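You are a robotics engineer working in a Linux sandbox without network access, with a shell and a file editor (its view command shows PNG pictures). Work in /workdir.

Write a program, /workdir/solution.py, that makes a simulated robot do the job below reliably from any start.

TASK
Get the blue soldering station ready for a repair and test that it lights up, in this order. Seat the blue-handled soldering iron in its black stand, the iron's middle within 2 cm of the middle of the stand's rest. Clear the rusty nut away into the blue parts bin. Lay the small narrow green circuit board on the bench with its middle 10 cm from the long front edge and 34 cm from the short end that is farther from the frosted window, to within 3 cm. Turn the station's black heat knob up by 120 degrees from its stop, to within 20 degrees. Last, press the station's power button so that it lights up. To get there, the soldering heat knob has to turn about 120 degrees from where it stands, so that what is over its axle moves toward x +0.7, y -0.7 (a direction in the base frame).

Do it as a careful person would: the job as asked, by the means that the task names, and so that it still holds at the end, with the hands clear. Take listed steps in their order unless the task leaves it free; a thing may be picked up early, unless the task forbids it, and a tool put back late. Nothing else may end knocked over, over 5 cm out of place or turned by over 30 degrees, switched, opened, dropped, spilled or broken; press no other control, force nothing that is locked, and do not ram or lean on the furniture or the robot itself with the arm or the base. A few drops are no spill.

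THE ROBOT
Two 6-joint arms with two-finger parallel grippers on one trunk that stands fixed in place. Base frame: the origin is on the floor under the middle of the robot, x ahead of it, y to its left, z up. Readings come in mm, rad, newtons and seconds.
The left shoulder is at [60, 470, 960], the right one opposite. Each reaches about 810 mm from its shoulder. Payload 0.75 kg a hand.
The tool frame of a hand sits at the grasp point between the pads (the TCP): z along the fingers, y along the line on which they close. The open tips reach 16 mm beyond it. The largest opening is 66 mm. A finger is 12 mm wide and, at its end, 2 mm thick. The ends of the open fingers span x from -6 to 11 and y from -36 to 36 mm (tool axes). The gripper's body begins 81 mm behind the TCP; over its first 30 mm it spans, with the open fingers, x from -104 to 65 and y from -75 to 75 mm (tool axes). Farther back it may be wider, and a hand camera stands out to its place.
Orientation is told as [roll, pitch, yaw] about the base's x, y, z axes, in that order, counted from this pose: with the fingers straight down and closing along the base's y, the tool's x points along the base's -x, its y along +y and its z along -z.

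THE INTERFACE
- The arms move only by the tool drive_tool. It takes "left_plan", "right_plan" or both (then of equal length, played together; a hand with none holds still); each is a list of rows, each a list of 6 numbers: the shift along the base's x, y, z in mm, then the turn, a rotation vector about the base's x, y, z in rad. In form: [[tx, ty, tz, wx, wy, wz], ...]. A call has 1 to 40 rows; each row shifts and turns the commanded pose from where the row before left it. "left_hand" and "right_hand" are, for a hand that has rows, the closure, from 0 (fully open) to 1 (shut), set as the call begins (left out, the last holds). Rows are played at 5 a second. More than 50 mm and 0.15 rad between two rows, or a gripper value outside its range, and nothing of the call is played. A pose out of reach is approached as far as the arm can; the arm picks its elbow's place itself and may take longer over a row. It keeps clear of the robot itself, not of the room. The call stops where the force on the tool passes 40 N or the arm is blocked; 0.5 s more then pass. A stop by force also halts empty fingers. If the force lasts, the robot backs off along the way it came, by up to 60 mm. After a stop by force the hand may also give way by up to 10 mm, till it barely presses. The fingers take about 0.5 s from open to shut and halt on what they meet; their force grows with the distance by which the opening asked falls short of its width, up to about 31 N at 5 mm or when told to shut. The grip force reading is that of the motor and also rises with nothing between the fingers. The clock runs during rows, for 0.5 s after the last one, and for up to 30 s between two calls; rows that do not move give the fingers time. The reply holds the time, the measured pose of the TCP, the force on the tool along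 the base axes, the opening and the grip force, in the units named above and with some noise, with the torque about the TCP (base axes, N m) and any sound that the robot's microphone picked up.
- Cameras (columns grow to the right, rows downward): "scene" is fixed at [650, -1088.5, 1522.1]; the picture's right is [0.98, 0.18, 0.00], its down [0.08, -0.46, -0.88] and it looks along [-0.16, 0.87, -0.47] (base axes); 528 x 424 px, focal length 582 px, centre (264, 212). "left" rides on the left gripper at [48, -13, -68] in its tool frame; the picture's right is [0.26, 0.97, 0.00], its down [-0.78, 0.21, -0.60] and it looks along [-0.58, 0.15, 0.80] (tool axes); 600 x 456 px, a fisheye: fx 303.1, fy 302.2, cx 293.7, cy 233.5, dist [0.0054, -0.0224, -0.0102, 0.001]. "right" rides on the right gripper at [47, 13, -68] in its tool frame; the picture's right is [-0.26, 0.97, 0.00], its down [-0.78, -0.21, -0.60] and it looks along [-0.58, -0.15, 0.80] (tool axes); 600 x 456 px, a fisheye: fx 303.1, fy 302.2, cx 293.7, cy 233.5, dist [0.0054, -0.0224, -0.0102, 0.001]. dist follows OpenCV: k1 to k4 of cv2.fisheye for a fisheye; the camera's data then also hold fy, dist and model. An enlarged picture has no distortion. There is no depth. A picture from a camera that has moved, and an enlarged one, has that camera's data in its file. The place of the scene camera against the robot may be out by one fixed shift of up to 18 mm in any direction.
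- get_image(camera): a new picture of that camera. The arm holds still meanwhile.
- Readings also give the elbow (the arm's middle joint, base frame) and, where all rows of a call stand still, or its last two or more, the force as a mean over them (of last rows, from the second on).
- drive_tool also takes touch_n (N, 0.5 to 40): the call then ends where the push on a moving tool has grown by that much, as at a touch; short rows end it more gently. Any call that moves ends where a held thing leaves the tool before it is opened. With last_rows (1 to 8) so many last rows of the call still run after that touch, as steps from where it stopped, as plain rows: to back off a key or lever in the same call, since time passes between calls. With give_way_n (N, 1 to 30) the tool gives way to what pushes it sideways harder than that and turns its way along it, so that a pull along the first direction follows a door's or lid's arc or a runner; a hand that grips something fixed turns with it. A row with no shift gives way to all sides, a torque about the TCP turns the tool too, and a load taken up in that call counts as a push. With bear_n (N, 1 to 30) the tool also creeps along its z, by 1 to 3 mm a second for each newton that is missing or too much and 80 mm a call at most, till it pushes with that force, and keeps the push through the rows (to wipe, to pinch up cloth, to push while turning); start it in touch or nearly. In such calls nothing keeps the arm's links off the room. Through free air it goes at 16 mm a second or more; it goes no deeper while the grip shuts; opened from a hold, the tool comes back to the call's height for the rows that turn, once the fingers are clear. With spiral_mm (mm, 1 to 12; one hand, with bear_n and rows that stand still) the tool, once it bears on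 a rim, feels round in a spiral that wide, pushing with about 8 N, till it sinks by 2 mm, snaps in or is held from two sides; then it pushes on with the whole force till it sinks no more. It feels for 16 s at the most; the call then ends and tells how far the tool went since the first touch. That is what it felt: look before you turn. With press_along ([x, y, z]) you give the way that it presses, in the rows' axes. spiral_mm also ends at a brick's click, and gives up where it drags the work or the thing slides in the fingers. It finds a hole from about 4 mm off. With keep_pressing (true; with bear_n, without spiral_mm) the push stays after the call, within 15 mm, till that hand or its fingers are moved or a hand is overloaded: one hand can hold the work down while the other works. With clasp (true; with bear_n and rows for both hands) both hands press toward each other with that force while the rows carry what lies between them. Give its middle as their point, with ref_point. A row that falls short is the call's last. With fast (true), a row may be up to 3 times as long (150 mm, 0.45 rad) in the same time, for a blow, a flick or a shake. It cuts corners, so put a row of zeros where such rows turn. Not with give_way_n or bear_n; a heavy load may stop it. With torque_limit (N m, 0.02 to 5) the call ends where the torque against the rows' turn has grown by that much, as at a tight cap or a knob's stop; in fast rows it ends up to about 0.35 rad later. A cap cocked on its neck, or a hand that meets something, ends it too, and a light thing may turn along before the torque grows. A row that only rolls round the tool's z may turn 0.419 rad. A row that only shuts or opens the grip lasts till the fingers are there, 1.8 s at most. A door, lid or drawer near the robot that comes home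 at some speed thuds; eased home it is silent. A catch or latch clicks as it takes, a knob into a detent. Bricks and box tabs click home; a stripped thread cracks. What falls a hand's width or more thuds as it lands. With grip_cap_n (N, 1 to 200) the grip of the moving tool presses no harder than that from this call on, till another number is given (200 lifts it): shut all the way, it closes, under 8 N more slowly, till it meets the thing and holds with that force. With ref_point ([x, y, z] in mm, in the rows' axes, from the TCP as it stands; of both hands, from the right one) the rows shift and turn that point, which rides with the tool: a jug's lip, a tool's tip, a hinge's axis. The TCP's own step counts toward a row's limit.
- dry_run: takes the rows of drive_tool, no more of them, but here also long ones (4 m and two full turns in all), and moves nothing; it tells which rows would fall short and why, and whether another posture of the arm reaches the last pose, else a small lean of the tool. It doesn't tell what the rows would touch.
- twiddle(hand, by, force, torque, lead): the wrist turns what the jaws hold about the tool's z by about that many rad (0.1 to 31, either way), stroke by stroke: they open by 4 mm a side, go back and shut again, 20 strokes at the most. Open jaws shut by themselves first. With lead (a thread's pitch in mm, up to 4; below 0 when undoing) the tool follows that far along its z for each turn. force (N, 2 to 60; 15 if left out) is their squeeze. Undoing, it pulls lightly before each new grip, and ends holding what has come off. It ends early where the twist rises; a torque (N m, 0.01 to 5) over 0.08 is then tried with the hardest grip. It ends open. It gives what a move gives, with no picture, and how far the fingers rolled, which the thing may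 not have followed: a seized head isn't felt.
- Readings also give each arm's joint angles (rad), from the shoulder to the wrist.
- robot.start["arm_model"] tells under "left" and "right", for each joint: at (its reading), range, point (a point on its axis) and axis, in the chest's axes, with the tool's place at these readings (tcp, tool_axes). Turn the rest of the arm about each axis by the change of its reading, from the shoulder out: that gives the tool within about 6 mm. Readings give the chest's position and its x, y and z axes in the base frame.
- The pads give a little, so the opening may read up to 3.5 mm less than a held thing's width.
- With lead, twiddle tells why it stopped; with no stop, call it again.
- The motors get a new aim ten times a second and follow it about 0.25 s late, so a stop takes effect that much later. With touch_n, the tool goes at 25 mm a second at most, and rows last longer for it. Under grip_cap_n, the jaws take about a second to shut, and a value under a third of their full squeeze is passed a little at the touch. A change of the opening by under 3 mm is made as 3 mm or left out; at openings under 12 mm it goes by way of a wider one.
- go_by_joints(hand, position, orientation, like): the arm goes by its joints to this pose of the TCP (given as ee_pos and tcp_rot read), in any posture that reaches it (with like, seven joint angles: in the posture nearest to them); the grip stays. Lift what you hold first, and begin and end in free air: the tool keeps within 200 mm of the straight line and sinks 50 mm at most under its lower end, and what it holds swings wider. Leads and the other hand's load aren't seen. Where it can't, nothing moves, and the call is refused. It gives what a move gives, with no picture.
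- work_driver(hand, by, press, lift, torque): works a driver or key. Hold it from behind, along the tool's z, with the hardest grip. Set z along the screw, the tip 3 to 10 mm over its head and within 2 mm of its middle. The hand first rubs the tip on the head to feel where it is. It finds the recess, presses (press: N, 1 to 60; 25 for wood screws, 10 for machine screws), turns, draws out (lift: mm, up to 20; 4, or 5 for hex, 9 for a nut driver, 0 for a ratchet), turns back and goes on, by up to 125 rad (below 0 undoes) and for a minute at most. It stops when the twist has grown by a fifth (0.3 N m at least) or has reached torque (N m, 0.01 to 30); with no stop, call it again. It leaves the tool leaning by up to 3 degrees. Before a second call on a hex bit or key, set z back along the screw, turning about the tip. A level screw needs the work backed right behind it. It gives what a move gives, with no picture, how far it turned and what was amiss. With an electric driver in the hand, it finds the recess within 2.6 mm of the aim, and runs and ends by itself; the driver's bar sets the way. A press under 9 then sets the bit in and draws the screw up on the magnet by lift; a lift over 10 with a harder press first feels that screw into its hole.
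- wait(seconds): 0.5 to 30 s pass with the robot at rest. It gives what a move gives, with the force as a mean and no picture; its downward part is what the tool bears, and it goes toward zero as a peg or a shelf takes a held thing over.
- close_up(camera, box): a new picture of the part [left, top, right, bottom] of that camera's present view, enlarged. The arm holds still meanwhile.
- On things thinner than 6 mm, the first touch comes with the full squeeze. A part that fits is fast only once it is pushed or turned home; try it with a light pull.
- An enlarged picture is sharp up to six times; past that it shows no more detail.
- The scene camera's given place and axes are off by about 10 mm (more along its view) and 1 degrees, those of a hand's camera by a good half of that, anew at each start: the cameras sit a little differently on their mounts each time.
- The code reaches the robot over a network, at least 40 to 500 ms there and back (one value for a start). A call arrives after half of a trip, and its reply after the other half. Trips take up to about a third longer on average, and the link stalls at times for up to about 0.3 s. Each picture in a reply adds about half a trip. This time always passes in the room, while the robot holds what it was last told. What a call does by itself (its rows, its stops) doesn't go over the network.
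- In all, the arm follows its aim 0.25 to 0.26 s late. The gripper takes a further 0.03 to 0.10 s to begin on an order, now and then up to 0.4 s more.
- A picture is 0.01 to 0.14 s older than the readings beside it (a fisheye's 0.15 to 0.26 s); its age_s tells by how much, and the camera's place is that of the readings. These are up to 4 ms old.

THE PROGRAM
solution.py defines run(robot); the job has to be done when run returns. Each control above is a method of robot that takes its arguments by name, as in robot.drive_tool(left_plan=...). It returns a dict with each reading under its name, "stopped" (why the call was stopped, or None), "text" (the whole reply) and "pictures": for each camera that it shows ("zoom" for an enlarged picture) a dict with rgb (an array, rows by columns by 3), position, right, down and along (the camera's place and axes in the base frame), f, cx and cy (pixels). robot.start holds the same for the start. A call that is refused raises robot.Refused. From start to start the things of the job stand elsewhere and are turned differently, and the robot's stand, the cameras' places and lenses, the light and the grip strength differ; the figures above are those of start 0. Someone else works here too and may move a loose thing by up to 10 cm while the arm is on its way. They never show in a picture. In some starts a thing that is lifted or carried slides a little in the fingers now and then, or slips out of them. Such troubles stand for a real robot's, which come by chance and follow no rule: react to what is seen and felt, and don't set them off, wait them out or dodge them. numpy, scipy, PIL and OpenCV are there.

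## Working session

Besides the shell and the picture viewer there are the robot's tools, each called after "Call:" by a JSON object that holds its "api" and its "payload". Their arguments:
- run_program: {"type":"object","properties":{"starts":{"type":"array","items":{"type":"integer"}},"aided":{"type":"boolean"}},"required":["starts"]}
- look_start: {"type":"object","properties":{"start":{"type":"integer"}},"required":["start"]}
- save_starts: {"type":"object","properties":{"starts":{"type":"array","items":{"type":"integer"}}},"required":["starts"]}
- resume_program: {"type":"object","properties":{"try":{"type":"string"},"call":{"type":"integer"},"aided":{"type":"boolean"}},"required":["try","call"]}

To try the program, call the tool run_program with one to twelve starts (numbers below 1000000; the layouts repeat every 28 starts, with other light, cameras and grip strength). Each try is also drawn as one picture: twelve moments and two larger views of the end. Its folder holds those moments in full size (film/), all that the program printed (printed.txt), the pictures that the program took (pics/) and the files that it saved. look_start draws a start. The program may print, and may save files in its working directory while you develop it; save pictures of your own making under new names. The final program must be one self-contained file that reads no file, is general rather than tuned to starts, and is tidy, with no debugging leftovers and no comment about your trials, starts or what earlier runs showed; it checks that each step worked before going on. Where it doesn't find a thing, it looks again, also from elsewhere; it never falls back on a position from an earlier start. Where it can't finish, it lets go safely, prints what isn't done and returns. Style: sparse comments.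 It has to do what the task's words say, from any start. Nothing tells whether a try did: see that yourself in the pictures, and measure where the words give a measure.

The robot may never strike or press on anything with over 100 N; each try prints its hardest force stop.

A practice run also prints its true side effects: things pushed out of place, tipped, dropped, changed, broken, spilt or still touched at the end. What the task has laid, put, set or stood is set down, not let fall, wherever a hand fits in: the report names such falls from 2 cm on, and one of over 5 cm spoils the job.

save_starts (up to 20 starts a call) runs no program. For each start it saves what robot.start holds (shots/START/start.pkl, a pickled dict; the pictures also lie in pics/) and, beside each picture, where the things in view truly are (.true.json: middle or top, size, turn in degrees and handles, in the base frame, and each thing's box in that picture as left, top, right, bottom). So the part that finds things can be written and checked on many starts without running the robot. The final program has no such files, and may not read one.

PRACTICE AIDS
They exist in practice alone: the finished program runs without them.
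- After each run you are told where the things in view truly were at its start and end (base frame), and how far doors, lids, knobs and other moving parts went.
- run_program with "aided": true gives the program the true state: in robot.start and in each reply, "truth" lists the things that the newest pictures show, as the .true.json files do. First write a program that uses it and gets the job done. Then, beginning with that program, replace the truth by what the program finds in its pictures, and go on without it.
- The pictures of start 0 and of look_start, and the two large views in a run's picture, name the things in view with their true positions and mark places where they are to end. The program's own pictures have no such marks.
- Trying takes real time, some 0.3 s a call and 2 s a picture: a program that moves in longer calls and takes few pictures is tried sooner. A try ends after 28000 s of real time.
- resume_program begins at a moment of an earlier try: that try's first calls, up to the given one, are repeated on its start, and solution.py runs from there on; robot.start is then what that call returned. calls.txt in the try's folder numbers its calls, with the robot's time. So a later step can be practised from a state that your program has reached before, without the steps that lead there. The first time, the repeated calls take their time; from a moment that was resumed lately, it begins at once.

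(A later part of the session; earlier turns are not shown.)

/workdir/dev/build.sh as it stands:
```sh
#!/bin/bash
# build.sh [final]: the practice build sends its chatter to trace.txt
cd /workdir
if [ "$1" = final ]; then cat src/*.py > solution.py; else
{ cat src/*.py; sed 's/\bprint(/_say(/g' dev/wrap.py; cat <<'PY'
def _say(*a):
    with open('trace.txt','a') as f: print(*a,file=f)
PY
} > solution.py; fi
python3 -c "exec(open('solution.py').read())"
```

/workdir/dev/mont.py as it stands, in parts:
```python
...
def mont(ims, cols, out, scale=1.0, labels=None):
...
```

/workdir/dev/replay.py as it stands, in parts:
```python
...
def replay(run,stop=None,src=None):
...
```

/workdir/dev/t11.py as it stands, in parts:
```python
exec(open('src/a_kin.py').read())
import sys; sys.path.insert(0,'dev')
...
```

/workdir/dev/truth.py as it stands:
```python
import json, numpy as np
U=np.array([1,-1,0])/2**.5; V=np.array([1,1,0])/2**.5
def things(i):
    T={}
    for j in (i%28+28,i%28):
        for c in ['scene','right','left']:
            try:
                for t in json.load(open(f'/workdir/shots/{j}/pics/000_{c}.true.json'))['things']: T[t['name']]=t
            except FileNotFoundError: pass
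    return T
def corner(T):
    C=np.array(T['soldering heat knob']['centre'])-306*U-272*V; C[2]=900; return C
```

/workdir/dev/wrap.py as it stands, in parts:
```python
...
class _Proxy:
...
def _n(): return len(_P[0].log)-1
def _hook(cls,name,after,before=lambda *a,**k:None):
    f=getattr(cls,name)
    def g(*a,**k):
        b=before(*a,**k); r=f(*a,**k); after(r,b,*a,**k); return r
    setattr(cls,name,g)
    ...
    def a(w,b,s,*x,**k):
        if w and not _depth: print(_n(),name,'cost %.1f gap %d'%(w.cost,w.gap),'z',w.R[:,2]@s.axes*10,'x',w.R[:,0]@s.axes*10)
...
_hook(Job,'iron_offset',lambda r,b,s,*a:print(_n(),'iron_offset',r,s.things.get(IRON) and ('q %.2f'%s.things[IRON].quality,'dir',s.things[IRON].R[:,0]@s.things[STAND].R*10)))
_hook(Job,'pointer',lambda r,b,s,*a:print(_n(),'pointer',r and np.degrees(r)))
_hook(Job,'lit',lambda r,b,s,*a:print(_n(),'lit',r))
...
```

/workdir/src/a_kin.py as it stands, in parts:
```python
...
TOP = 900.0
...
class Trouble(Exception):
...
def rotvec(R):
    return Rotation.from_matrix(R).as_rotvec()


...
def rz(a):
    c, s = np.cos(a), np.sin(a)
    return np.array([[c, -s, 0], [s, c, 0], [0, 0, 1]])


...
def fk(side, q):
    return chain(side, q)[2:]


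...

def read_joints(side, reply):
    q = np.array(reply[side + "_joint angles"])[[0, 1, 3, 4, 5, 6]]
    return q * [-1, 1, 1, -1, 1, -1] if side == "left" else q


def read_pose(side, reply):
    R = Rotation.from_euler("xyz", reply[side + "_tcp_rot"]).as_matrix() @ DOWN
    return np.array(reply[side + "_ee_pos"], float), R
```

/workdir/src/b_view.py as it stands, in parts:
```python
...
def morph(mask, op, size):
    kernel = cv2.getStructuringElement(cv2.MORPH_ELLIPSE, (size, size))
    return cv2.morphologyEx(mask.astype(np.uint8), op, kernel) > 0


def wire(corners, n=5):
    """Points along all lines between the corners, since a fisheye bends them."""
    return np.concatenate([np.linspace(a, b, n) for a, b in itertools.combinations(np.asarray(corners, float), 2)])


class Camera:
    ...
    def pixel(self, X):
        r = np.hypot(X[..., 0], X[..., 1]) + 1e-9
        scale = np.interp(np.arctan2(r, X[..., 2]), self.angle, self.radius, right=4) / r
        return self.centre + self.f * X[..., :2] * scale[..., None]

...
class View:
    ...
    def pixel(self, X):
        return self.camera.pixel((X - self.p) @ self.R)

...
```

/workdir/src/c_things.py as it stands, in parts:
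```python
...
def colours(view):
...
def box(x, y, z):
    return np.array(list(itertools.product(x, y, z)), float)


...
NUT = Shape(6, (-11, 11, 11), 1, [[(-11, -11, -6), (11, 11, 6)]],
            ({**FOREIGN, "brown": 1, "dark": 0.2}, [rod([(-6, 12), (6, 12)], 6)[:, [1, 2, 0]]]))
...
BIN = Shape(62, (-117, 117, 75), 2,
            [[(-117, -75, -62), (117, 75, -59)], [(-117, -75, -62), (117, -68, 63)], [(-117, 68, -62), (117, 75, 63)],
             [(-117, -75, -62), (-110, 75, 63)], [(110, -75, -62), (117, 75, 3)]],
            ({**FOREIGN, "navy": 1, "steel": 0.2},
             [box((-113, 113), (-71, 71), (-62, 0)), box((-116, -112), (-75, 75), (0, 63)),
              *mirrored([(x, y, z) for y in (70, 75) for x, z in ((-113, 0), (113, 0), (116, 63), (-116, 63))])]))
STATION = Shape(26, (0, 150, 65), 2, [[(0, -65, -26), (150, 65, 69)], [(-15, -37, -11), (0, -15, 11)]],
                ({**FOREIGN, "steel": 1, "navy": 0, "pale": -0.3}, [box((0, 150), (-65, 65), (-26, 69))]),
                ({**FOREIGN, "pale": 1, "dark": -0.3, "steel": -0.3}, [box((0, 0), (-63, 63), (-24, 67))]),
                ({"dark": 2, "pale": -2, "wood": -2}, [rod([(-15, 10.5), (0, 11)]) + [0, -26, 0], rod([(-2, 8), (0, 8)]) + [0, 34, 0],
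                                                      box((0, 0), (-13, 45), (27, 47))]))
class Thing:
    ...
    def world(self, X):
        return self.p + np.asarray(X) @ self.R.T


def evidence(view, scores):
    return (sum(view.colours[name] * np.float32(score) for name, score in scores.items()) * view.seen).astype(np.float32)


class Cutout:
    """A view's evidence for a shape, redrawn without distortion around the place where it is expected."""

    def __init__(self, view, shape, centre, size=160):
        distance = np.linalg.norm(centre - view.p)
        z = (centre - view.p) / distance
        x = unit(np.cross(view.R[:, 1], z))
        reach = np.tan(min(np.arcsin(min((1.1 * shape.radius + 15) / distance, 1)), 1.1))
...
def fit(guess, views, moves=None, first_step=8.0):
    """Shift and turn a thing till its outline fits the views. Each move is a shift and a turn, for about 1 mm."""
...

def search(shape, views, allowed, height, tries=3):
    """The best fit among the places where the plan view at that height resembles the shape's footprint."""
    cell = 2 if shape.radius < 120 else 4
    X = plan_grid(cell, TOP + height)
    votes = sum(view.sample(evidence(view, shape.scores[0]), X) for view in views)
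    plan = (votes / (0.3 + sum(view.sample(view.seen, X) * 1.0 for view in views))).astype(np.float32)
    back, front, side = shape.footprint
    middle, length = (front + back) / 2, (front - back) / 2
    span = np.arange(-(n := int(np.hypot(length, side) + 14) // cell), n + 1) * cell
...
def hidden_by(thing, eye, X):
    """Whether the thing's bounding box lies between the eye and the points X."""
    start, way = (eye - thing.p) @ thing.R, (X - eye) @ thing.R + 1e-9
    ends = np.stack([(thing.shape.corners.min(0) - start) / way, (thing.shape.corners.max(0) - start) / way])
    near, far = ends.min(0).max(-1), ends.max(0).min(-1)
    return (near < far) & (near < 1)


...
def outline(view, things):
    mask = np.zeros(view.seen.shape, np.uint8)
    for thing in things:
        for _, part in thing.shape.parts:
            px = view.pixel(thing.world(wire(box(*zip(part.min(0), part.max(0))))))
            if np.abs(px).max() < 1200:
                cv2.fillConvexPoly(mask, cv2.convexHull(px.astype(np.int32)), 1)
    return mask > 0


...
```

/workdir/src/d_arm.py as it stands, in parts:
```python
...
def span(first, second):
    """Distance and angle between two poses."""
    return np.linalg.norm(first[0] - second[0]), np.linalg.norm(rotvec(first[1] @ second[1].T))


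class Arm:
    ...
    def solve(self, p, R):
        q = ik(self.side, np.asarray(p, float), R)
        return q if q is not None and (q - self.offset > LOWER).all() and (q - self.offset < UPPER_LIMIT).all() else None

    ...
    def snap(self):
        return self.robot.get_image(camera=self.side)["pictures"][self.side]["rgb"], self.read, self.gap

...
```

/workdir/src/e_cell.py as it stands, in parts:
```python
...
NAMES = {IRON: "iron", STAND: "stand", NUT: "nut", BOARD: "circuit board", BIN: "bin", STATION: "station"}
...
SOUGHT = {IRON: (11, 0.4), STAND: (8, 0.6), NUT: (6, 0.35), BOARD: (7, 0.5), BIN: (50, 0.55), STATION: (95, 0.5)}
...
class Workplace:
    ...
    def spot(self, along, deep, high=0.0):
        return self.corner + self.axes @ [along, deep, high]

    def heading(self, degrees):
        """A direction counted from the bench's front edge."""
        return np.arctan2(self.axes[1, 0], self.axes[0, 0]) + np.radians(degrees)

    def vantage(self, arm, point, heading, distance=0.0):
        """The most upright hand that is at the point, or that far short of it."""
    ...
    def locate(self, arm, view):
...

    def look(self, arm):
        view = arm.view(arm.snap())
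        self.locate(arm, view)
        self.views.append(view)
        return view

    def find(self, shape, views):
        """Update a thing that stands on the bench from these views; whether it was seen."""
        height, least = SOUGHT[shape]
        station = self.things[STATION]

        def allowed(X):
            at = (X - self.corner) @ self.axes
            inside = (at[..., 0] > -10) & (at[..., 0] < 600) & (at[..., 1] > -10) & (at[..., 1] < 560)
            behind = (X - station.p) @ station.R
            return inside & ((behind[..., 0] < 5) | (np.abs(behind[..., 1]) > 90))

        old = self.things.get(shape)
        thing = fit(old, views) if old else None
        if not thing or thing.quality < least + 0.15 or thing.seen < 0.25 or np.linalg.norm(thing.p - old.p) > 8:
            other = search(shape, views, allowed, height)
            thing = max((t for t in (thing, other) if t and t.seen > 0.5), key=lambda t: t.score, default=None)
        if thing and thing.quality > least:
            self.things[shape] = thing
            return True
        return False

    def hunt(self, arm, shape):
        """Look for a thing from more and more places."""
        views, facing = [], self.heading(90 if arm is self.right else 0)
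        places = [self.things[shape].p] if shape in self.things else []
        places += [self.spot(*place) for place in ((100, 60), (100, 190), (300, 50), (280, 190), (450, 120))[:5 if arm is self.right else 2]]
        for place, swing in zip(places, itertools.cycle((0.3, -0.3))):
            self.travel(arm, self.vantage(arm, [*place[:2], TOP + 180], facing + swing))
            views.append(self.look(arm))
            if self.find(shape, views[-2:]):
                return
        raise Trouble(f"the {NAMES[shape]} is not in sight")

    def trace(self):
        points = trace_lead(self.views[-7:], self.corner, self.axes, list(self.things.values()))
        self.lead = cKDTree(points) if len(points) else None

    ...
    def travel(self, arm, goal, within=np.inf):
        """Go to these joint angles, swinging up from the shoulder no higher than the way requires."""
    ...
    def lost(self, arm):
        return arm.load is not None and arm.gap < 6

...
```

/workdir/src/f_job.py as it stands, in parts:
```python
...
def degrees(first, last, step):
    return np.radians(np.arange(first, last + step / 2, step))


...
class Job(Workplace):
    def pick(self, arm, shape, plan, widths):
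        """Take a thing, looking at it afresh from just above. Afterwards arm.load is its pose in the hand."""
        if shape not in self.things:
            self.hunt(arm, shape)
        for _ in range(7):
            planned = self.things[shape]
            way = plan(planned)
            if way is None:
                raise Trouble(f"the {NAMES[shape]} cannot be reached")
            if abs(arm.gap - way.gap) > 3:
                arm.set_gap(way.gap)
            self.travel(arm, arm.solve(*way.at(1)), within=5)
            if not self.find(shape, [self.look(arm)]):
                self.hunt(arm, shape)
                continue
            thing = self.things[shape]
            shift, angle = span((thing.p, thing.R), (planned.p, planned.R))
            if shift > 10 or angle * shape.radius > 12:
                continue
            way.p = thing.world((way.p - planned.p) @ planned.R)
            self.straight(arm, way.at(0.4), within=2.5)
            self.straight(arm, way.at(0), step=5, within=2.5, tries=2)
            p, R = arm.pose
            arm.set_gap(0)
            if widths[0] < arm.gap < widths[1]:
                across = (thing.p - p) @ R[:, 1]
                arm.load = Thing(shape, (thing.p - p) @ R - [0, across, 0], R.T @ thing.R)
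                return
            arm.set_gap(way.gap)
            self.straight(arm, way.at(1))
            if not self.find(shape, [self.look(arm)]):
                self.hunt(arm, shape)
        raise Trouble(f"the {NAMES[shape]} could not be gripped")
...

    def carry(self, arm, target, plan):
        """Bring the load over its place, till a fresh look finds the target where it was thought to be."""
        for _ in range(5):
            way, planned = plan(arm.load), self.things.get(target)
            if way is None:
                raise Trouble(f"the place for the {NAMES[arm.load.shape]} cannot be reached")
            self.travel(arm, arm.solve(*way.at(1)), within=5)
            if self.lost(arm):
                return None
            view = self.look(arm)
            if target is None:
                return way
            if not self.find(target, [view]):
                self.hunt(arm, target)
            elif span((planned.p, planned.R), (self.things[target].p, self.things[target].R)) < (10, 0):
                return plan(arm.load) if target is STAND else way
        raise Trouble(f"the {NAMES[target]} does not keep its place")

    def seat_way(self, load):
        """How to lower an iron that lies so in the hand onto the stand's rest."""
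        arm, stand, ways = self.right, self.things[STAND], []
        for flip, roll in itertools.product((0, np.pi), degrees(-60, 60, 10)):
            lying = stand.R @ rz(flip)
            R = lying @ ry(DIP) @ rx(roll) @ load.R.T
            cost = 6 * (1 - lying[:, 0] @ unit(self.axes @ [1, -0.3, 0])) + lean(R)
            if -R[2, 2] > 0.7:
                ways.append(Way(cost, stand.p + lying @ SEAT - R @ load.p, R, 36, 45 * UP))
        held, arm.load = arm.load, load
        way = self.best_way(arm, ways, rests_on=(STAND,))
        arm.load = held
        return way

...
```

View /workdir/dev/a.png

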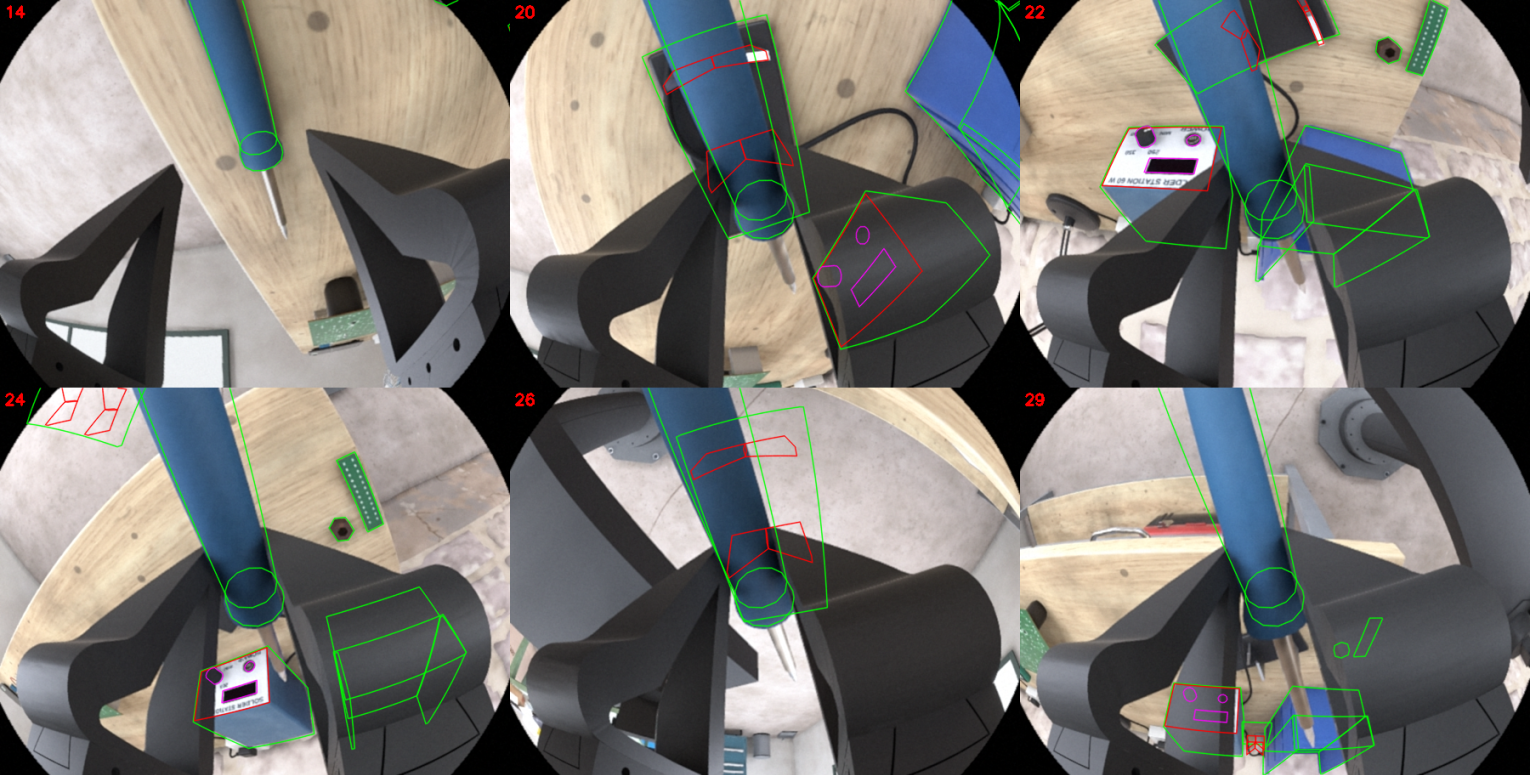

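```bash
cd /workdir; cat > /tmp/r.py <<'E'
import sys; sys.path.insert(0,'dev')
from truth import *
np.set_printoptions(precision=0,suppress=True)
from collections import defaultdict
D=defaultdict(list)
for i in range(28):
    T=things(i)
    try: c=corner(T)
    except KeyError: continue
    for n,t in T.items():
        p=t.get('centre') or t.get('middle') or t.get('top')
        if p is not None: d=np.array(p)-c; D[n].append((d@U,d@V,d[2]))
for n,v in D.items(): print(n,len(v),np.min(v,0),np.max(v,0))
E
python3 /tmp/r.py; cat dev/t15.py
```

```text
soldering iron 28 [304.  17.  11.] [452. 256.  12.]
iron stand 28 [115.  22.  31.] [224. 195.  31.]
rusty nut 28 [10. 42.  6.] [146. 237.   6.]
salvage bin 28 [ 58. 351.  62.] [101. 406.  62.]
green circuit board 28 [ 9. 28.  3.] [136. 204.   3.]
soldering heat knob 28 [306. 272.  26.] [306. 272.  26.]
soldering station power button 28 [246. 277.  26.] [247. 278.  26.]
soldering iron lead 21 [116. 100.   3.] [254. 297.  60.]
soldering iron stand 23 [119.  27.  24.] [217. 194.  24.]
test bench top 3 [750. 319.   0.] [750. 320.   0.]
exec(open('dev/prep.py').read())
ims=[]; only=[int(a) for a in sys.argv[1:]]
for i,W in surveys(only):
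    T=things(i); C=corner(T); t0=time.time(); Wr=W[:5]
    st=search(STATION,Wr[:1],lambda X:1,95); print('first',(st.world([-8,-26,0])-T['soldering heat knob']['centre']),np.degrees(np.arctan2(st.R[1,0],st.R[0,0])).round(),round(st.quality,2),st.strength.round(2),end=' '); c,B=find_bench(Wr,st); yaw=np.degrees(np.arctan2(B[1,0],B[0,0]))
    s=f'{i:2d} corner {(c-C)@B} yaw {yaw:.1f}'
    on=lambda X: (((X-c)@B)[...,0]>-10)&(((X-c)@B)[...,1]>-10)&(((X-c)@B)[...,0]<600)&(((X-c)@B)[...,1]<560)
    F=[]
    for nm,sh,h,key,off in (('iron',IRON,11,'soldering iron',0),('stand',STAND,8,'iron stand',90),('nut',NUT,6,'rusty nut',0),('pcb',BOARD,7,'green circuit board',0),('bin',BIN,50,'salvage bin',-90),('stn',STATION,95,'soldering heat knob',45)):
        t1=time.time(); t=search(sh,W if nm=='bin' else Wr,on,h); F.append(t)
        if t is None: s+=f'\n   {nm} NONE'; continue
        if key not in T: continue
        p=t.world([-8,-26,0]) if nm=='stn' else t.p
        y=np.degrees(np.arctan2(t.R[1,0],t.R[0,0]))-off-T[key].get('yaw',0)
        s+=f" |{nm} {((p-T[key].get('centre',T[key].get('top')))@B)[:2].round().astype(int)} {((y+30)%60-30 if nm=='nut' else (y+180)%360-180):.0f} q{t.quality:.2f} s{t.strength:.2f}"
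    t1=time.time(); X=trace_lead(W,c,B,F); print(s,len(X),'%.1f'%(time.time()-t1))
    ims.append(planview((c,B),F,X,i))
mont.mont(ims,5,'dev/a.png',1)
```

```bash
cd /workdir; python3 - <<'E'
import re
def sub(f,a,b,n=1):
    s=open(f).read(); assert s.count(a)>=1,(f,a); open(f,'w').write(s.replace(a,b,n))
open('dev/ed.py','w').write('''def sub(f,a,b,n=1):
    f='/workdir/src/'+f if '/' not in f else f
    s=open(f).read(); assert s.count(a)>=1,(f,a); open(f,'w').write(s.replace(a,b,n))
def between(f,a,b,new):
    f='/workdir/src/'+f if '/' not in f else f
    s=open(f).read(); i=s.index(a); j=s.index(b,i+1) if b else len(s); open(f,'w').write(s[:i]+new+s[j:])
''')
exec(open('dev/ed.py').read())
between('a_kin.py','def read_joints','def read_pose','')
sub('c_things.py','''        return self.p + np.asarray(X) @ self.R.T
''','''        return self.p + np.asarray(X) @ self.R.T

    def held_by(self, p, R):
        return Thing(self.shape, p + R @ self.p, R @ self.R)
''')
sub('c_things.py',"px = view.pixel(thing.world(wire(box(*zip(part.min(0), part.max(0))))))","px = view.pixel(thing.world(wire(part)))")
sub('e_cell.py','''@ self.R


def strain''','''@ self.R

    def follow(self, old, new):
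        """Keep the pose relative to a thing that turns out to stand elsewhere."""
        self.p, self.R = new.world((self.p - old.p) @ old.R), new.R @ old.R.T @ self.R

    def allow_for(self, old, new):
        """Keep the load's pose although it turns out to lie differently in the hand."""
        goal = old.held_by(self.p, self.R)
        self.R = goal.R @ new.R.T
        self.p = goal.p - self.R @ new.p


def strain''')
between('e_cell.py','    def look(self, arm):','    def trace(self)','''    def look(self, arm):
        view = arm.view(arm.snap())
        self.locate(arm, view)
        if arm.load is not None:
            self.check_load(arm, view)
        self.views.append(view)
        return view

    def check_load(self, arm, view):
        """See how the load lies between the pads, then blank it out of the view."""
        p, R = fk(arm.side, view.q + view.offset)
        shape, guess = arm.load.shape, arm.load.held_by(p, R)
        moves = [[*R[:, 0], 0, 0, 0], [*R[:, 2], 0, 0, 0]]
        if shape is not NUT:
            moves.append([*np.cross(R[:, 1], guess.p - p) / 50, *R[:, 1] / 50])
        thing = fit(guess, [view], moves, 4.0)
        if thing.quality > SOUGHT[shape][1] and thing.seen > 0.3:
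            arm.load = Thing(shape, (thing.p - p) @ R, R.T @ thing.R, quality=thing.quality)
        view.seen &= ~(morph(outline(view, [arm.load.held_by(p, R)]), cv2.MORPH_DILATE, 13) & ~view.wood)

    def find(self, shape, views):
        """Update a thing that stands on the bench from these views; whether it was seen."""
        height, least = SOUGHT[shape]
        others = [self.things[other] for other in (STATION, BIN) if other in self.things and other is not shape]

        def allowed(X):
            at = (X - self.corner) @ self.axes
            inside = (at[..., 0] > -10) & (at[..., 0] < 600) & (at[..., 1] > -10) & (at[..., 1] < 560)
            near = np.any([np.linalg.norm(X - view.p, axis=-1) < 330 + 2 * shape.radius for view in views], 0)
            return inside & near & ~np.any([np.all([hidden_by(t, view.p, X) for view in views], 0) for t in others], 0)

        old = self.things.get(shape)
        thing = fit(old, views) if old else None
        if not thing or thing.quality < least + 0.15 or thing.seen < 0.15 or np.linalg.norm(thing.p - old.p) > 8:
            found = [t for t in (thing, search(shape, views, allowed, height)) if t and t.seen > 0.5 and allowed(t.p)]
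            thing = max(found, key=lambda t: t.score, default=None)
        if thing and thing.quality > least:
            self.things[shape] = thing
            return True
        return False

    def hunt(self, arm, shape):
        """Look for a thing from more and more places."""
        views, facing = [], self.heading(90 if arm is self.right else 0)
        places = [self.things[shape].p + rz(facing) @ [0, aside, 0] for aside in (-70, 70) if shape in self.things]
        places += [self.spot(*place) for place in ((100, 60), (100, 190), (300, 50), (280, 190), (450, 120))[:5 if arm is self.right else 2]]
        for place, swing in zip(places, itertools.cycle((0.2, -0.2))):
            self.travel(arm, self.vantage(arm, [*place[:2], TOP + 180], facing + swing))
            views.append(self.look(arm))
            if self.find(shape, views[-2:]):
                return
        raise Trouble(f"the {NAMES[shape]} is not in sight")

''')
sub('f_job.py','''            shift, angle = span((thing.p, thing.R), (planned.p, planned.R))
            if shift > 10 or angle * shape.radius > 12:
                continue
            way.p = thing.world((way.p - planned.p) @ planned.R)
''','''            way.follow(planned, thing)
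            if not self.poised(arm, way):
                continue
''')
sub('f_job.py','''    def pick(self''','''    def poised(self, arm, way):
        """Whether the arm is near the start of the way, and can reach its end."""
        shift, angle = span(arm.pose, way.at(1))
        return shift < 14 and angle < 0.2 and all(arm.solve(*way.at(share)) is not None for share in (0, 0.5, 1))

    def pick(self''')
sub('f_job.py','''        p, R = arm.pose
        self.things[arm.load.shape] = Thing(arm.load.shape, p + R @ arm.load.p, R @ arm.load.R)
''','''        self.things[arm.load.shape] = arm.load.held_by(*arm.pose)
''')
between('f_job.py','    def carry(self','    def seat_way','''    def carry(self, arm, target, plan):
        """Bring the load over its place, till a fresh look finds both it and the target about as they were thought to be."""
        for _ in range(6):
            load, planned, way = arm.load, self.things.get(target), plan(arm.load)
            if way is None:
                raise Trouble(f"the place for the {NAMES[load.shape]} cannot be reached")
            self.travel(arm, arm.solve(*way.at(1)), within=5)
            if self.lost(arm):
                return None
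            view = self.look(arm)
            if target and not self.find(target, [view]):
                self.hunt(arm, target)
                continue
            if target:
                way.follow(planned, self.things[target])
            way.allow_for(load, arm.load)
            if self.poised(arm, way):
                return way
        raise Trouble(f"the {NAMES[arm.load.shape]} cannot be brought over its place")

''')
sub('dev/wrap.py',"_hook(Job,'pointer'","_hook(Workplace,'check_load',lambda r,b,s,arm,view:print(_n(),'load',NAMES[b.shape],'was',b.p,'now',arm.load.p,'turn',np.degrees(rotvec(arm.load.R@b.R.T)),'q %.2f'%arm.load.quality,'KEPT' if arm.load is b else ''),lambda s,arm,view:arm.load)\n_hook(Job,'pointer'")
E
dev/build.sh; python3 - <<'E'
import sys; sys.path.insert(0,'/workdir/dev')
from replay import *
np.set_printoptions(precision=1,suppress=True)
for r in ('011_start0','011_start4'):
    N,job,views,snaps,L=replay(r,stop=22,src=1)
    print([ (N['NAMES'][s],t.p,round(t.quality,2),round(t.seen,2)) for s,t in job.things.items()], job.right.load.p, job.right.load.quality)
E
```

```text
Trouble the place for the iron cannot be reached
[('station', array([690.1, -85.3, 926. ]), np.float64(0.79), np.float32(1.0)), ('bin', array([629. , 144.9, 962. ]), np.float64(0.92), np.float32(1.0)), ('stand', array([789.1, 133.5, 931. ]), np.float64(1.0), np.float32(0.53)), ('iron', array([ 564.1, -284.6,  911. ]), np.float64(0.81), np.float32(0.52)), ('nut', array([446. ,  -9.5, 906. ]), np.float64(0.6), np.float32(1.0)), ('circuit board', array([402.9,  -1.6, 903.5]), np.float64(0.86), np.float32(1.0))] [-1.3  0.   6.1] 0.8708678254266511
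[('station', array([627.3, -84.3, 926. ]), np.float64(0.77), np.float32(1.0)), ('bin', array([568.4, 115.2, 962. ]), np.float64(0.96), np.float32(0.97)), ('stand', array([ 442.8, -193.3,  931. ]), np.float64(0.79), np.float32(0.47)), ('iron', array([ 623.9, -301.1,  911. ]), np.float64(0.68), np.float32(1.0)), ('nut', array([397.8, -40.7, 906. ]), np.float64(0.77), np.float32(1.0)), ('circuit board', array([341.1, -94.9, 903.5]), np.float64(0.88), np.float32(1.0))] [6.1 0.  8.7] 0.91912604768201
```

```bash
cd /workdir; cat > /tmp/t.py <<'E'
import sys; sys.path.insert(0,'/workdir/dev')
from replay import *
np.set_printoptions(precision=2,suppress=True)
ims=[]
for r,k in (('011_start0',20),('011_start4',19)):
    N,job,views,snaps,L=replay(r,stop=k+1,src=1)
    v=views[k]; st=snaps[k-1][0][N['STAND']]; t=N['fit'](st,[v]); print(t.p-st.p,t.quality,t.seen)
    im=N['overlay'](v,[t]); im[~v.seen]//=3; ims.append(im)
    pal={'wood':(120,200,230),'green':(0,200,0),'brown':(20,60,140),'steel':(200,150,60),'navy':(200,0,0),'dark':(40,40,40),'pale':(240,240,240)}
    c=np.zeros_like(im); c[:]=(255,0,255)
    for n,m in v.colours.items(): c[m]=pal[n]
    ims.append(c)
mont.mont(ims,2,'dev/a.png',1)
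E
python3 /tmp/t.py
```

```text
Trouble the place for the iron cannot be reached
[ 1.92 -0.56  0.  ] 0.6622274525957073 0.19314702
[1.62 0.8  0.  ] 0.7884711748006633 0.47108814
```

View /workdir/dev/a.png

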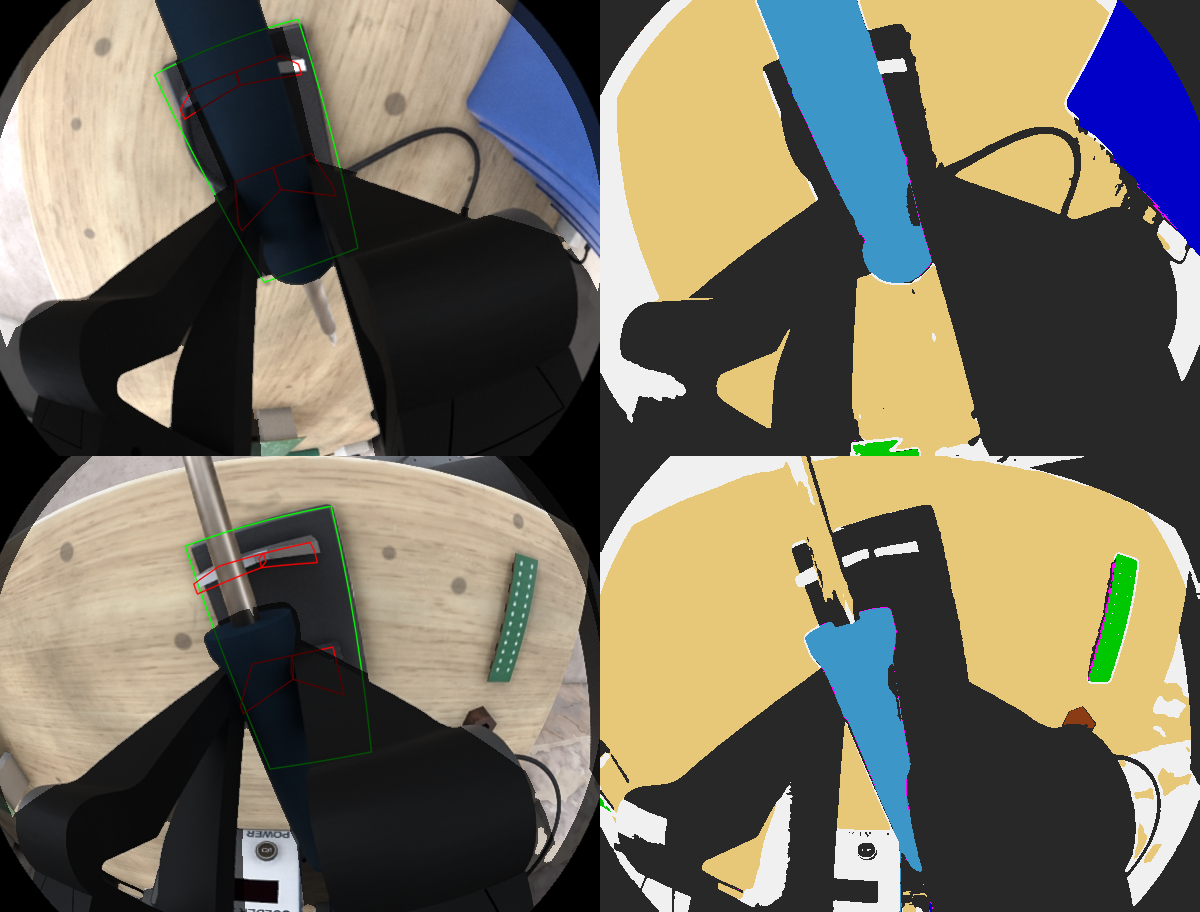

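```bash
cd /workdir; python3 - <<'E'
exec(open('dev/ed.py').read())
between('e_cell.py','    def find(self','    def hunt(self','''    def find(self, shape, views, reach=160):
        """Update a thing that stands on the bench, within reach of its last place, from these views; whether it was seen."""
        height, least = SOUGHT[shape]
        old, deepest = self.things.get(shape), 520 if shape is BIN else 380
        others = [self.things[other] for other in (STATION, BIN) if other in self.things and other is not shape]

        def allowed(X):
            at = (X - self.corner) @ self.axes
            inside = (at[..., 0] > -10) & (at[..., 0] < 600) & (at[..., 1] > -10) & (at[..., 1] < deepest)
            near = np.any([np.linalg.norm(X - view.p, axis=-1) < 330 + 2 * shape.radius for view in views], 0)
            if old:
                near &= np.linalg.norm((X - old.p)[..., :2], axis=-1) < reach
            return inside & near & ~np.any([np.all([hidden_by(t, view.p, X) for view in views], 0) for t in others], 0)

        thing = fit(old, views) if old else None
        found = [thing] if old and thing.seen > (0.12 if np.linalg.norm(thing.p - old.p) < 8 else 0.5) else []
        if not found or thing.quality < least + 0.15 or np.linalg.norm(thing.p - old.p) > 8:
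            thing = search(shape, views, allowed, height)
            found += [thing] if thing and thing.seen > 0.5 and allowed(thing.p) else []
        found = [thing for thing in found if thing.quality > least]
        if found:
            self.things[shape] = max(found, key=lambda thing: thing.score)
        return bool(found)

''')
sub('e_cell.py','''            if self.find(shape, views[-2:]):''','''            if self.find(shape, views[-2:], 160 if len(views) < 3 else np.inf):''')
sub('c_things.py','''def search(shape, views, allowed, height, tries=3):''','''def search(shape, views, allowed, height, tries=3):''')
E
dev/build.sh
```

```text
(no output)
```

Call:
{"api": "run_program", "payload": {"starts": [0,4]}}

```text
start 0: the program ran to its end; ended at 122 s after 52 calls; force stops 0; side effects: rusty nut is still touched; picture: runs/012_start0/film.png
truly, at the start (base frame, mm): soldering iron middle [568.0, -285.0, 911.0], turned -44.0 degrees; iron stand top [514.0, -97.0, 931.0], turned -107.0 degrees; rusty nut middle [449.0, -9.0, 906.0], turned 21.0 degrees; salvage bin middle [628.0, 146.0, 962.0], turned 123.0 degrees; green circuit board middle [405.0, -1.0, 903.0], turned 45.0 degrees; soldering heat knob middle [706.0, -109.0, 926.0], turned to 0.0 degrees (shut 0.0, open 240.0); soldering station power button middle [668.0, -62.0, 926.0], slid to -0.0 (shut 0.0, open 2.0); soldering iron lead middle [527.0, -86.0, 910.0]; soldering iron stand middle [542.0, -105.0, 924.0], turned -107.0 degrees
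truly, at the end (base frame, mm): soldering iron middle [521.0, -96.0, 938.0], turned -12.0 degrees; iron stand top [514.0, -97.0, 931.0], turned -107.0 degrees; rusty nut middle [583.0, 91.0, 1070.0], turned -128.0 degrees; salvage bin middle [628.0, 146.0, 962.0], turned 123.0 degrees; green circuit board middle [405.0, 0.0, 903.0], turned 44.0 degrees; soldering heat knob middle [706.0, -109.0, 926.0], turned to 0.0 degrees (shut 0.0, open 240.0); soldering station power button middle [668.0, -62.0, 926.0], slid to -0.0 (shut 0.0, open 2.0); soldering iron lead middle [505.0, -57.0, 913.0]; soldering station middle [746.0, -32.0, 947.0], turned -45.0 degrees; soldering iron stand middle [542.0, -106.0, 924.0], turned -107.0 degrees; soldering station plug middle [803.0, 208.0, 940.0], turned 45.0 degrees; soldering station cord middle [822.0, 119.0, 916.0]
truly, parts that move: soldering heat knob turns from 0 (shut) to 240 (open) degrees: 0 at the start, 0 to 0 on the way, 0 at the end; soldering station power button slides from 0 (shut) to 2 (open) mm: -0 at the start, -0 to -0 on the way, -0 at the end; left test bench drawer slides from 0 (shut) to 415 (open) mm: 0 at the start, 0 to 0 on the way, 0 at the end

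start 4: the program ran to its end; ended at 208 s after 101 calls; force stops 0; side effects: none; picture: runs/012_start4/film.png
truly, at the start (base frame, mm): soldering iron middle [620.0, -302.0, 911.0], turned -44.0 degrees; iron stand top [436.0, -192.0, 931.0], turned -31.0 degrees; rusty nut middle [396.0, -40.0, 906.0], turned -173.0 degrees; salvage bin middle [566.0, 113.0, 962.0], turned 135.0 degrees; green circuit board middle [339.0, -93.0, 903.0], turned 45.0 degrees; soldering heat knob middle [635.0, -109.0, 926.0], turned to 0.0 degrees (shut 0.0, open 240.0); soldering station power button middle [597.0, -62.0, 926.0], slid to -0.0 (shut 0.0, open 2.0); soldering iron stand middle [452.0, -166.0, 924.0], turned -31.0 degrees; soldering iron lead middle [459.0, -88.0, 917.0]
truly, at the end (base frame, mm): soldering iron middle [447.0, -189.0, 947.0], turned -100.0 degrees; iron stand top [436.0, -192.0, 931.0], turned -31.0 degrees; rusty nut middle [396.0, -40.0, 906.0], turned -173.0 degrees; salvage bin middle [566.0, 113.0, 962.0], turned 135.0 degrees; green circuit board middle [339.0, -93.0, 903.0], turned 45.0 degrees; soldering heat knob middle [635.0, -109.0, 926.0], turned to 0.0 degrees (shut 0.0, open 240.0); soldering station power button middle [597.0, -62.0, 926.0], slid to -0.0 (shut 0.0, open 2.0); soldering iron stand middle [451.0, -167.0, 924.0], turned -31.0 degrees; soldering station middle [675.0, -32.0, 947.0], turned -45.0 degrees; soldering iron lead middle [446.0, 19.0, 917.0]; television main board middle [817.0, -442.0, 930.0], turned -45.0 degrees; soldering station cord middle [752.0, 119.0, 916.0]
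truly, parts that move: soldering heat knob turns from 0 (shut) to 240 (open) degrees: 0 at the start, 0 to 0 on the way, 0 at the end; soldering station power button slides from 0 (shut) to 2 (open) mm: -0 at the start, -0 to -0 on the way, -0 at the end
```

```bash
cd /workdir; tail -n +10 runs/012_start0/trace.txt | cut -c1-170; tail -n +10 runs/012_start4/trace.txt | grep -v '  move' | cut -c1-170; python3 dev/replay.py 012_start4 19 60
```

```text
11 iron_way cost 3.2 gap 50 z [ 2.1  0.1 -9.8] x [-9.8 -0.2 -2.1]
12   gap 50 -> 50.0 0.0
13   move right 27 calls 1 at [ 550. -275.  966.] err [-1.  -2.9  2.7] F [22. 13.  4.] gap 50.0 
14 locate right True jump [-0.3 -1.   1.6] [-0.6 -0.1 -0.1]
14 find iron True [329.4  52.5  11. ] yaw -0 q 0.82 seen 0.53 moved [1.5 1.  0. ]
18   move right 4 calls 4 at [ 551. -279.  927.] err [ -6.3  -3.3 -10.5] F [-5. -3.  1.] gap 50.0 
19   move right 3 calls 1 at [ 561. -278.  919.] err [ 1.3  0.3 -0.4] F [-21. -10.  -2.] gap 50.0 
20   gap 0 -> 16.7 30.6
20 seat_way cost 2.4 gap 36 z [-0.2  1.8 -9.8] x [-8.9 -4.4 -0.6]
22   move right 19 calls 2 at [511. -97. 989.] err [ 0.2  1.6 -0.6] F [10.  8.  6.] gap 16.7 
23 locate right True jump [0.5 0.  0.2] [ 0.  -0.2 -0. ]
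23 load iron was [-4.7  0.   9.5] now [-4.9 -0.  12.5] turn [ 0.  -1.1 -0. ] q 0.92 
23 find stand True [158.6 145.   31. ] yaw 23 q 0.66 seen 0.24 moved [ 0.2 -0.4  0. ]
24   move right 3 calls 1 at [ 510. -101.  967.] err [ 0.4 -1.2 -0.4] F [23. 19.  2.] gap 16.7 
25   move right 6 calls 1 at [ 511. -100.  949.] err [ 0.9 -0.8  2.4] F [27. 20.  4.] gap 16.7 
26   gap 36 -> 35.9 0.0
27   move right 6 calls 1 at [ 504. -106.  996.] err [-1.4  1.   2.4] F [ -3.  -1. -10.] gap 35.9 
28   gap 66.0 -> 65.9 0.1
29   move right 14 calls 1 at [ 489.  -40. 1074.] err [-0.  -1.  -0.7] F [16. 16.  5.] gap 65.9 
30 locate right True jump [-0.5  0.7 -0.9] [0.2 0.1 0.1]
31   move right 15 calls 1 at [ 567. -120. 1083.] err [-2.  -0.5  8.3] F [-13.  -8.  -9.] gap 65.9 
32 locate right True jump [-0.4  0.8  0.9] [0.4 0.4 0.1]
32 find stand False [158.6 145.   31. ] yaw 23 q 0.66 seen 0.24 moved [0. 0. 0.]
32 iron_offset [6.2 4.1 9.5] ('q 0.91', 'dir', array([9.8, 1.8, 0.5]))
33   move right 23 calls 1 at [ 382. -449. 1127.] err [ 1.7  0.8 -2.9] F [15.  2.  7.] gap 65.9 
37   move left 11 calls 1 at [ 445.   90. 1107.] err [0.4 0.4 2.1] F [ 5. -3.  7.] gap 65.9 
39   move left 7 calls 1 at [ 376.  -10. 1080.] err [ 1.7 -0.2 -0.1] F [-4.  5.  1.] gap 65.9 
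40 locate left True jump [-2.9 -0.9 -0.4] [-1.6  1.3  1.4]
40 locate left True jump [-0.2 -0.3  1.3] [-0.2  0.  -0.1]
40 find bin True [ 69.4 399.6  62. ] yaw 78 q 0.93 seen 0.82 moved [ 0.4 -0.6  0. ]
40 find circuit board True [ 14.  136.7   3.5] yaw 89 q 0.89 seen 1.00 moved [-0.5  0.   0. ]
40 find nut True [ 51.5 161.8   6. ] yaw -24 q 0.61 seen 1.00 moved [0.8 0.8 0. ]
40 nut_way cost 5.4 gap 46 z [ 2.  -2.3 -9.5] x [ 8.9 -3.6  2.7]
41   gap 46 -> 45.9 0.2
42   move left 36 calls 1 at [445.  13. 957.] err [-1.5  0.5 -4.7] F [ 10. -10.   6.] gap 45.9 
43 locate left True jump [ 0.6  1.9 -1. ] [ 0.   0.9 -0.5]
43 find nut True [ 51.5 161.8   6. ] yaw -24 q 0.56 seen 1.00 moved [0. 0. 0.]
45   move left 3 calls 2 at [448.   6. 936.] err [ 1.6  1.9 -0.3] F [ 25. -27.   4.] gap 45.9 
46   move left 4 calls 1 at [444.   1. 919.] err [-1.1  2.  -0.4] F [-18.  20.  -2.] gap 45.9 
47   gap 0 -> 23.2 30.4
47 bin_way cost 10.4 gap 32 z [ 6.   0.2 -8. ] x [-7.7  2.7 -5.8]
49   move left 59 calls 2 at [ 653.  105. 1082.] err [ 2.   0.6 -1.4] F [ 8. -4.  7.] gap 23.2 
50 locate left False jump [0. 0. 0.] [0. 0. 0.]
50 load nut was [ 6.9  0.  15.3] now [ 3.9 -0.  18.3] turn [0. 0. 0.] q 0.39 
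50 find bin False [ 69.4 399.6  62. ] yaw 78 q 0.93 seen 0.82 moved [0. 0. 0.]
51   move left 10 calls 1 at [ 576.   94. 1083.] err [-2.3 -1.8  3.3] F [ 27. -19.   9.] gap 23.2 
52 locate left True jump [ 0.7 -0.5  3.5] [-0.3 -0.7  0.4]
52 load nut was [ 3.9 -0.  18.3] now [ 3.9 -0.  17.8] turn [-0. -0.  0.] q 0.43 
Traceback (most recent call last):
  File "solution.py", line 1417, in run
    try: _run(p)
         ~~~~^^^
  File "solution.py", line 1359, in run
    job.bin_nut()
    ~~~~~~~~~~~^^
  File "solution.py", line 1187, in bin_nut
    way = self.carry(arm, BIN, self.bin_way)
  File "solution.py", line 1059, in carry
    self.hunt(arm, target)
    ~~~~~~~~~^^^^^^^^^^^^^
  File "solution.py", line 877, in hunt
    if self.find(shape, views[-2:], 160 if len(views) < 3 else np.inf):
       ~~~~~~~~~^^^^^^^^^^^^^^^^^^^^^^^^^^^^^^^^^^^^^^^^^^^^^^^^^^^^^^
  File "solution.py", line 1386, in g
    b=before(*a,**k); r=f(*a,**k); after(r,b,*a,**k); return r
TypeError: <lambda>() takes 3 positional arguments but 4 were given

calls 53 real 141 cpu 17
11 iron_way cost 5.0 gap 50 z [ 2.1  0.1 -9.8] x [9.8 0.3 2.1]
12   gap 50 -> 50.0 0.1
14 locate right True jump [ 0.5 -0.7  0.3] [ 0.6 -0.1  0.1]
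14 find iron True [428.3 131.5  11. ] yaw 5 q 0.67 seen 1.00 moved [-2.1  1.9  0. ]
17   gap 0 -> 17.3 32.7
17 seat_way cost 3.0 gap 36 z [  0.2  -0.7 -10. ] x [ 2.4 -9.7  0.7]
20 locate right True jump [0.9 0.6 0.7] [-0.5 -0.2 -0. ]
20 load iron was [5.2 0.  8.9] now [ 5. -0. 14.] turn [ 0.  -1.1 -0. ] q 0.94 
20 find stand True [223.6  82.1  31. ] yaw 103 q 0.80 seen 0.44 moved [-0.9  3.4  0. ]
23   gap 36 -> 36.4 0.1
25   gap 66.0 -> 65.9 0.1
27 locate right True jump [ 0.1 -0.3 -0. ] [-0.2  0.1  0.1]
29 locate right True jump [0.  0.7 0.6] [ 0.1 -0.1  0. ]
29 find stand True [222.9  77.5  31. ] yaw 107 q 0.62 seen 1.00 moved [-0.7 -4.6  0. ]
29 iron_offset [ 5.6 -5.1 15.7] ('q 0.87', 'dir', array([-9.3, -2.1,  2.9]))
29 iron_way cost 9.9 gap 50 z [ 0.4 -3.  -9.5] x [ 4.6 -8.4  2.9]
30   gap 50 -> 50.0 0.0
32 locate right True jump [ 0.2 -0.4 -0.6] [-0.1 -0.   0.1]
32 find iron True [226.3  84.2  46.7] yaw -61 q 0.83 seen 1.00 moved [0. 0. 0.]
36   gap 0 -> 17.6 32.4
36 seat_way cost 4.5 gap 36 z [-1.3  1.2 -9.9] x [ 2.7 -9.5 -1.5]
38 locate right True jump [0.1 0.1 0.8] [ 0.1  0.  -0.3]
38 load iron was [5.1 0.  9.3] now [ 5.8 -0.   9.9] turn [-0.   4.6  0. ] q 0.90 
38 find stand True [223.8  81.9  31. ] yaw 104 q 0.77 seen 0.57 moved [0.8 4.4 0. ]
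41   gap 36 -> 36.0 0.1
43   gap 66.0 -> 65.9 0.1
45 locate right True jump [ 0.1 -0.2 -0.4] [-0.2  0.1  0.2]
47 locate right True jump [-0.2  1.   0.4] [ 0.2 -0.1 -0.1]
47 find stand True [224.6  78.5  31. ] yaw 106 q 0.61 seen 1.00 moved [ 0.8 -3.4  0. ]
47 iron_offset [ 4.7 -3.4 17. ] ('q 0.86', 'dir', array([-9.3, -2.3,  3. ]))
47 iron_way cost 13.0 gap 50 z [ 1.2 -2.7 -9.5] x [ 4.6 -8.4  3. ]
48   gap 50 -> 49.7 0.0
50 locate right True jump [ 0.2 -0.6 -0.7] [-0.1  0.1  0.1]
50 find iron True [228.   84.7  48. ] yaw -60 q 0.82 seen 1.00 moved [ 1.3  0.7 -0. ]
55   gap 0 -> 17.3 33.1
55 seat_way cost 4.5 gap 36 z [-0.4  1.4 -9.9] x [ 2.6 -9.6 -1.4]
57 locate right True jump [-0.1 -0.2  0.6] [ 0.1 -0.1 -0.3]
57 load iron was [5.3 0.  7. ] now [ 5.  -0.   7.4] turn [-0.   1.1  0. ] q 0.86 
57 find stand True [223.1  82.2  31. ] yaw 103 q 0.80 seen 0.61 moved [-1.5  3.7  0. ]
60   gap 36 -> 36.0 0.0
62   gap 66.0 -> 65.9 0.1
64 locate right True jump [ 0.  -0.2 -0.5] [-0.2  0.2  0.3]
66 locate right True jump [-0.1  0.5  0.6] [ 0.2 -0.2 -0.1]
66 find stand True [223.8  78.2  31. ] yaw 105 q 0.63 seen 1.00 moved [ 0.7 -4.   0. ]
66 iron_offset [ 0.6 -5.7 17.5] ('q 0.84', 'dir', array([-9.2, -2.8,  2.7]))
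66 iron_way cost 9.0 gap 50 z [ 1.2 -2.4 -9.6] x [ 4.9 -8.3  2.7]
67   gap 50 -> 50.0 0.1
69 locate right True jump [-0.1  0.  -0.3] [ 0.1  0.1 -0.1]
69 find iron True [229.9  78.9  48.9] yaw -58 q 0.80 seen 1.00 moved [ 0.7 -1.2  0.4]
72   gap 0 -> 17.6 32.6
72 seat_way cost 4.0 gap 36 z [-0.3  1.4 -9.9] x [ 2.4 -9.6 -1.4]
74 locate right True jump [-0.1 -0.4 -0.1] [-0.  -0.1 -0.1]
74 load iron was [6.1 0.  8.9] now [ 5.2 -0.  10.1] turn [-0.   7.4 -0. ] q 0.86 
74 find stand True [222.8  82.1  31. ] yaw 102 q 0.85 seen 0.60 moved [-1.   3.9  0. ]
77   gap 36 -> 36.4 0.1
79   gap 66.0 -> 65.9 0.0
81 locate right True jump [ 0.2 -0.  -0.5] [-0.2  0.1  0.2]
83 locate right True jump [-0.3  0.5  0.8] [ 0.1 -0.2  0. ]
83 find stand True [223.8  78.2  31. ] yaw 105 q 0.61 seen 1.00 moved [ 1.  -3.9  0. ]
83 iron_offset [ 3.1 -3.  16.5] ('q 0.84', 'dir', array([-9.4, -2.1,  2.7]))
83 iron_way cost 11.3 gap 50 z [ 1.1 -2.5 -9.6] x [ 4.4 -8.6  2.7]
84   gap 50 -> 50.0 0.1
86 locate right True jump [ 0.1 -0.2 -0.7] [-0.   0.1 -0.1]
86 find iron True [226.6  81.8  47.6] yaw -61 q 0.84 seen 1.00 moved [ 0.7 -0.2  0.1]
89   gap 0 -> 16.9 32.8
89 seat_way cost 4.2 gap 36 z [-2.   1.  -9.7] x [ 2.4 -9.6 -1.4]
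91 locate right True jump [ 0.2 -0.2  0.9] [ 0.  -0.1 -0.2]
91 load iron was [5.7 0.  8.8] now [ 6.  -0.   8.5] turn [-0.  8. -0.] q 0.88 
91 find stand True [222.8  82.1  31. ] yaw 105 q 0.76 seen 0.54 moved [-1.   3.9  0. ]
95   gap 36 -> 35.6 0.1
97   gap 66.0 -> 65.9 0.0
99 locate right True jump [ 0.3  0.2 -0.9] [-0.2  0.2  0.2]
101 locate right True jump [-0.2  0.3  0.7] [ 0.1 -0.3  0. ]
101 find stand True [222.6  76.9  31. ] yaw 104 q 0.63 seen 1.00 moved [-0.2 -5.2  0. ]
101 iron_offset [10.9 -6.4 14.2] ('q 0.84', 'dir', array([-8.8, -3.7,  2.8]))
Traceback (most recent call last):
  File "solution.py", line 1417, in run
    try: _run(p)
         ~~~~^^^
  File "solution.py", line 1358, in run
    job.seat_iron()
    ~~~~~~~~~~~~~^^
  File "solution.py", line 1138, in seat_iron
    raise Trouble("the iron does not stay in its stand")
<run_path>.Trouble: the iron does not stay in its stand

calls 102 real 276 cpu 27
```

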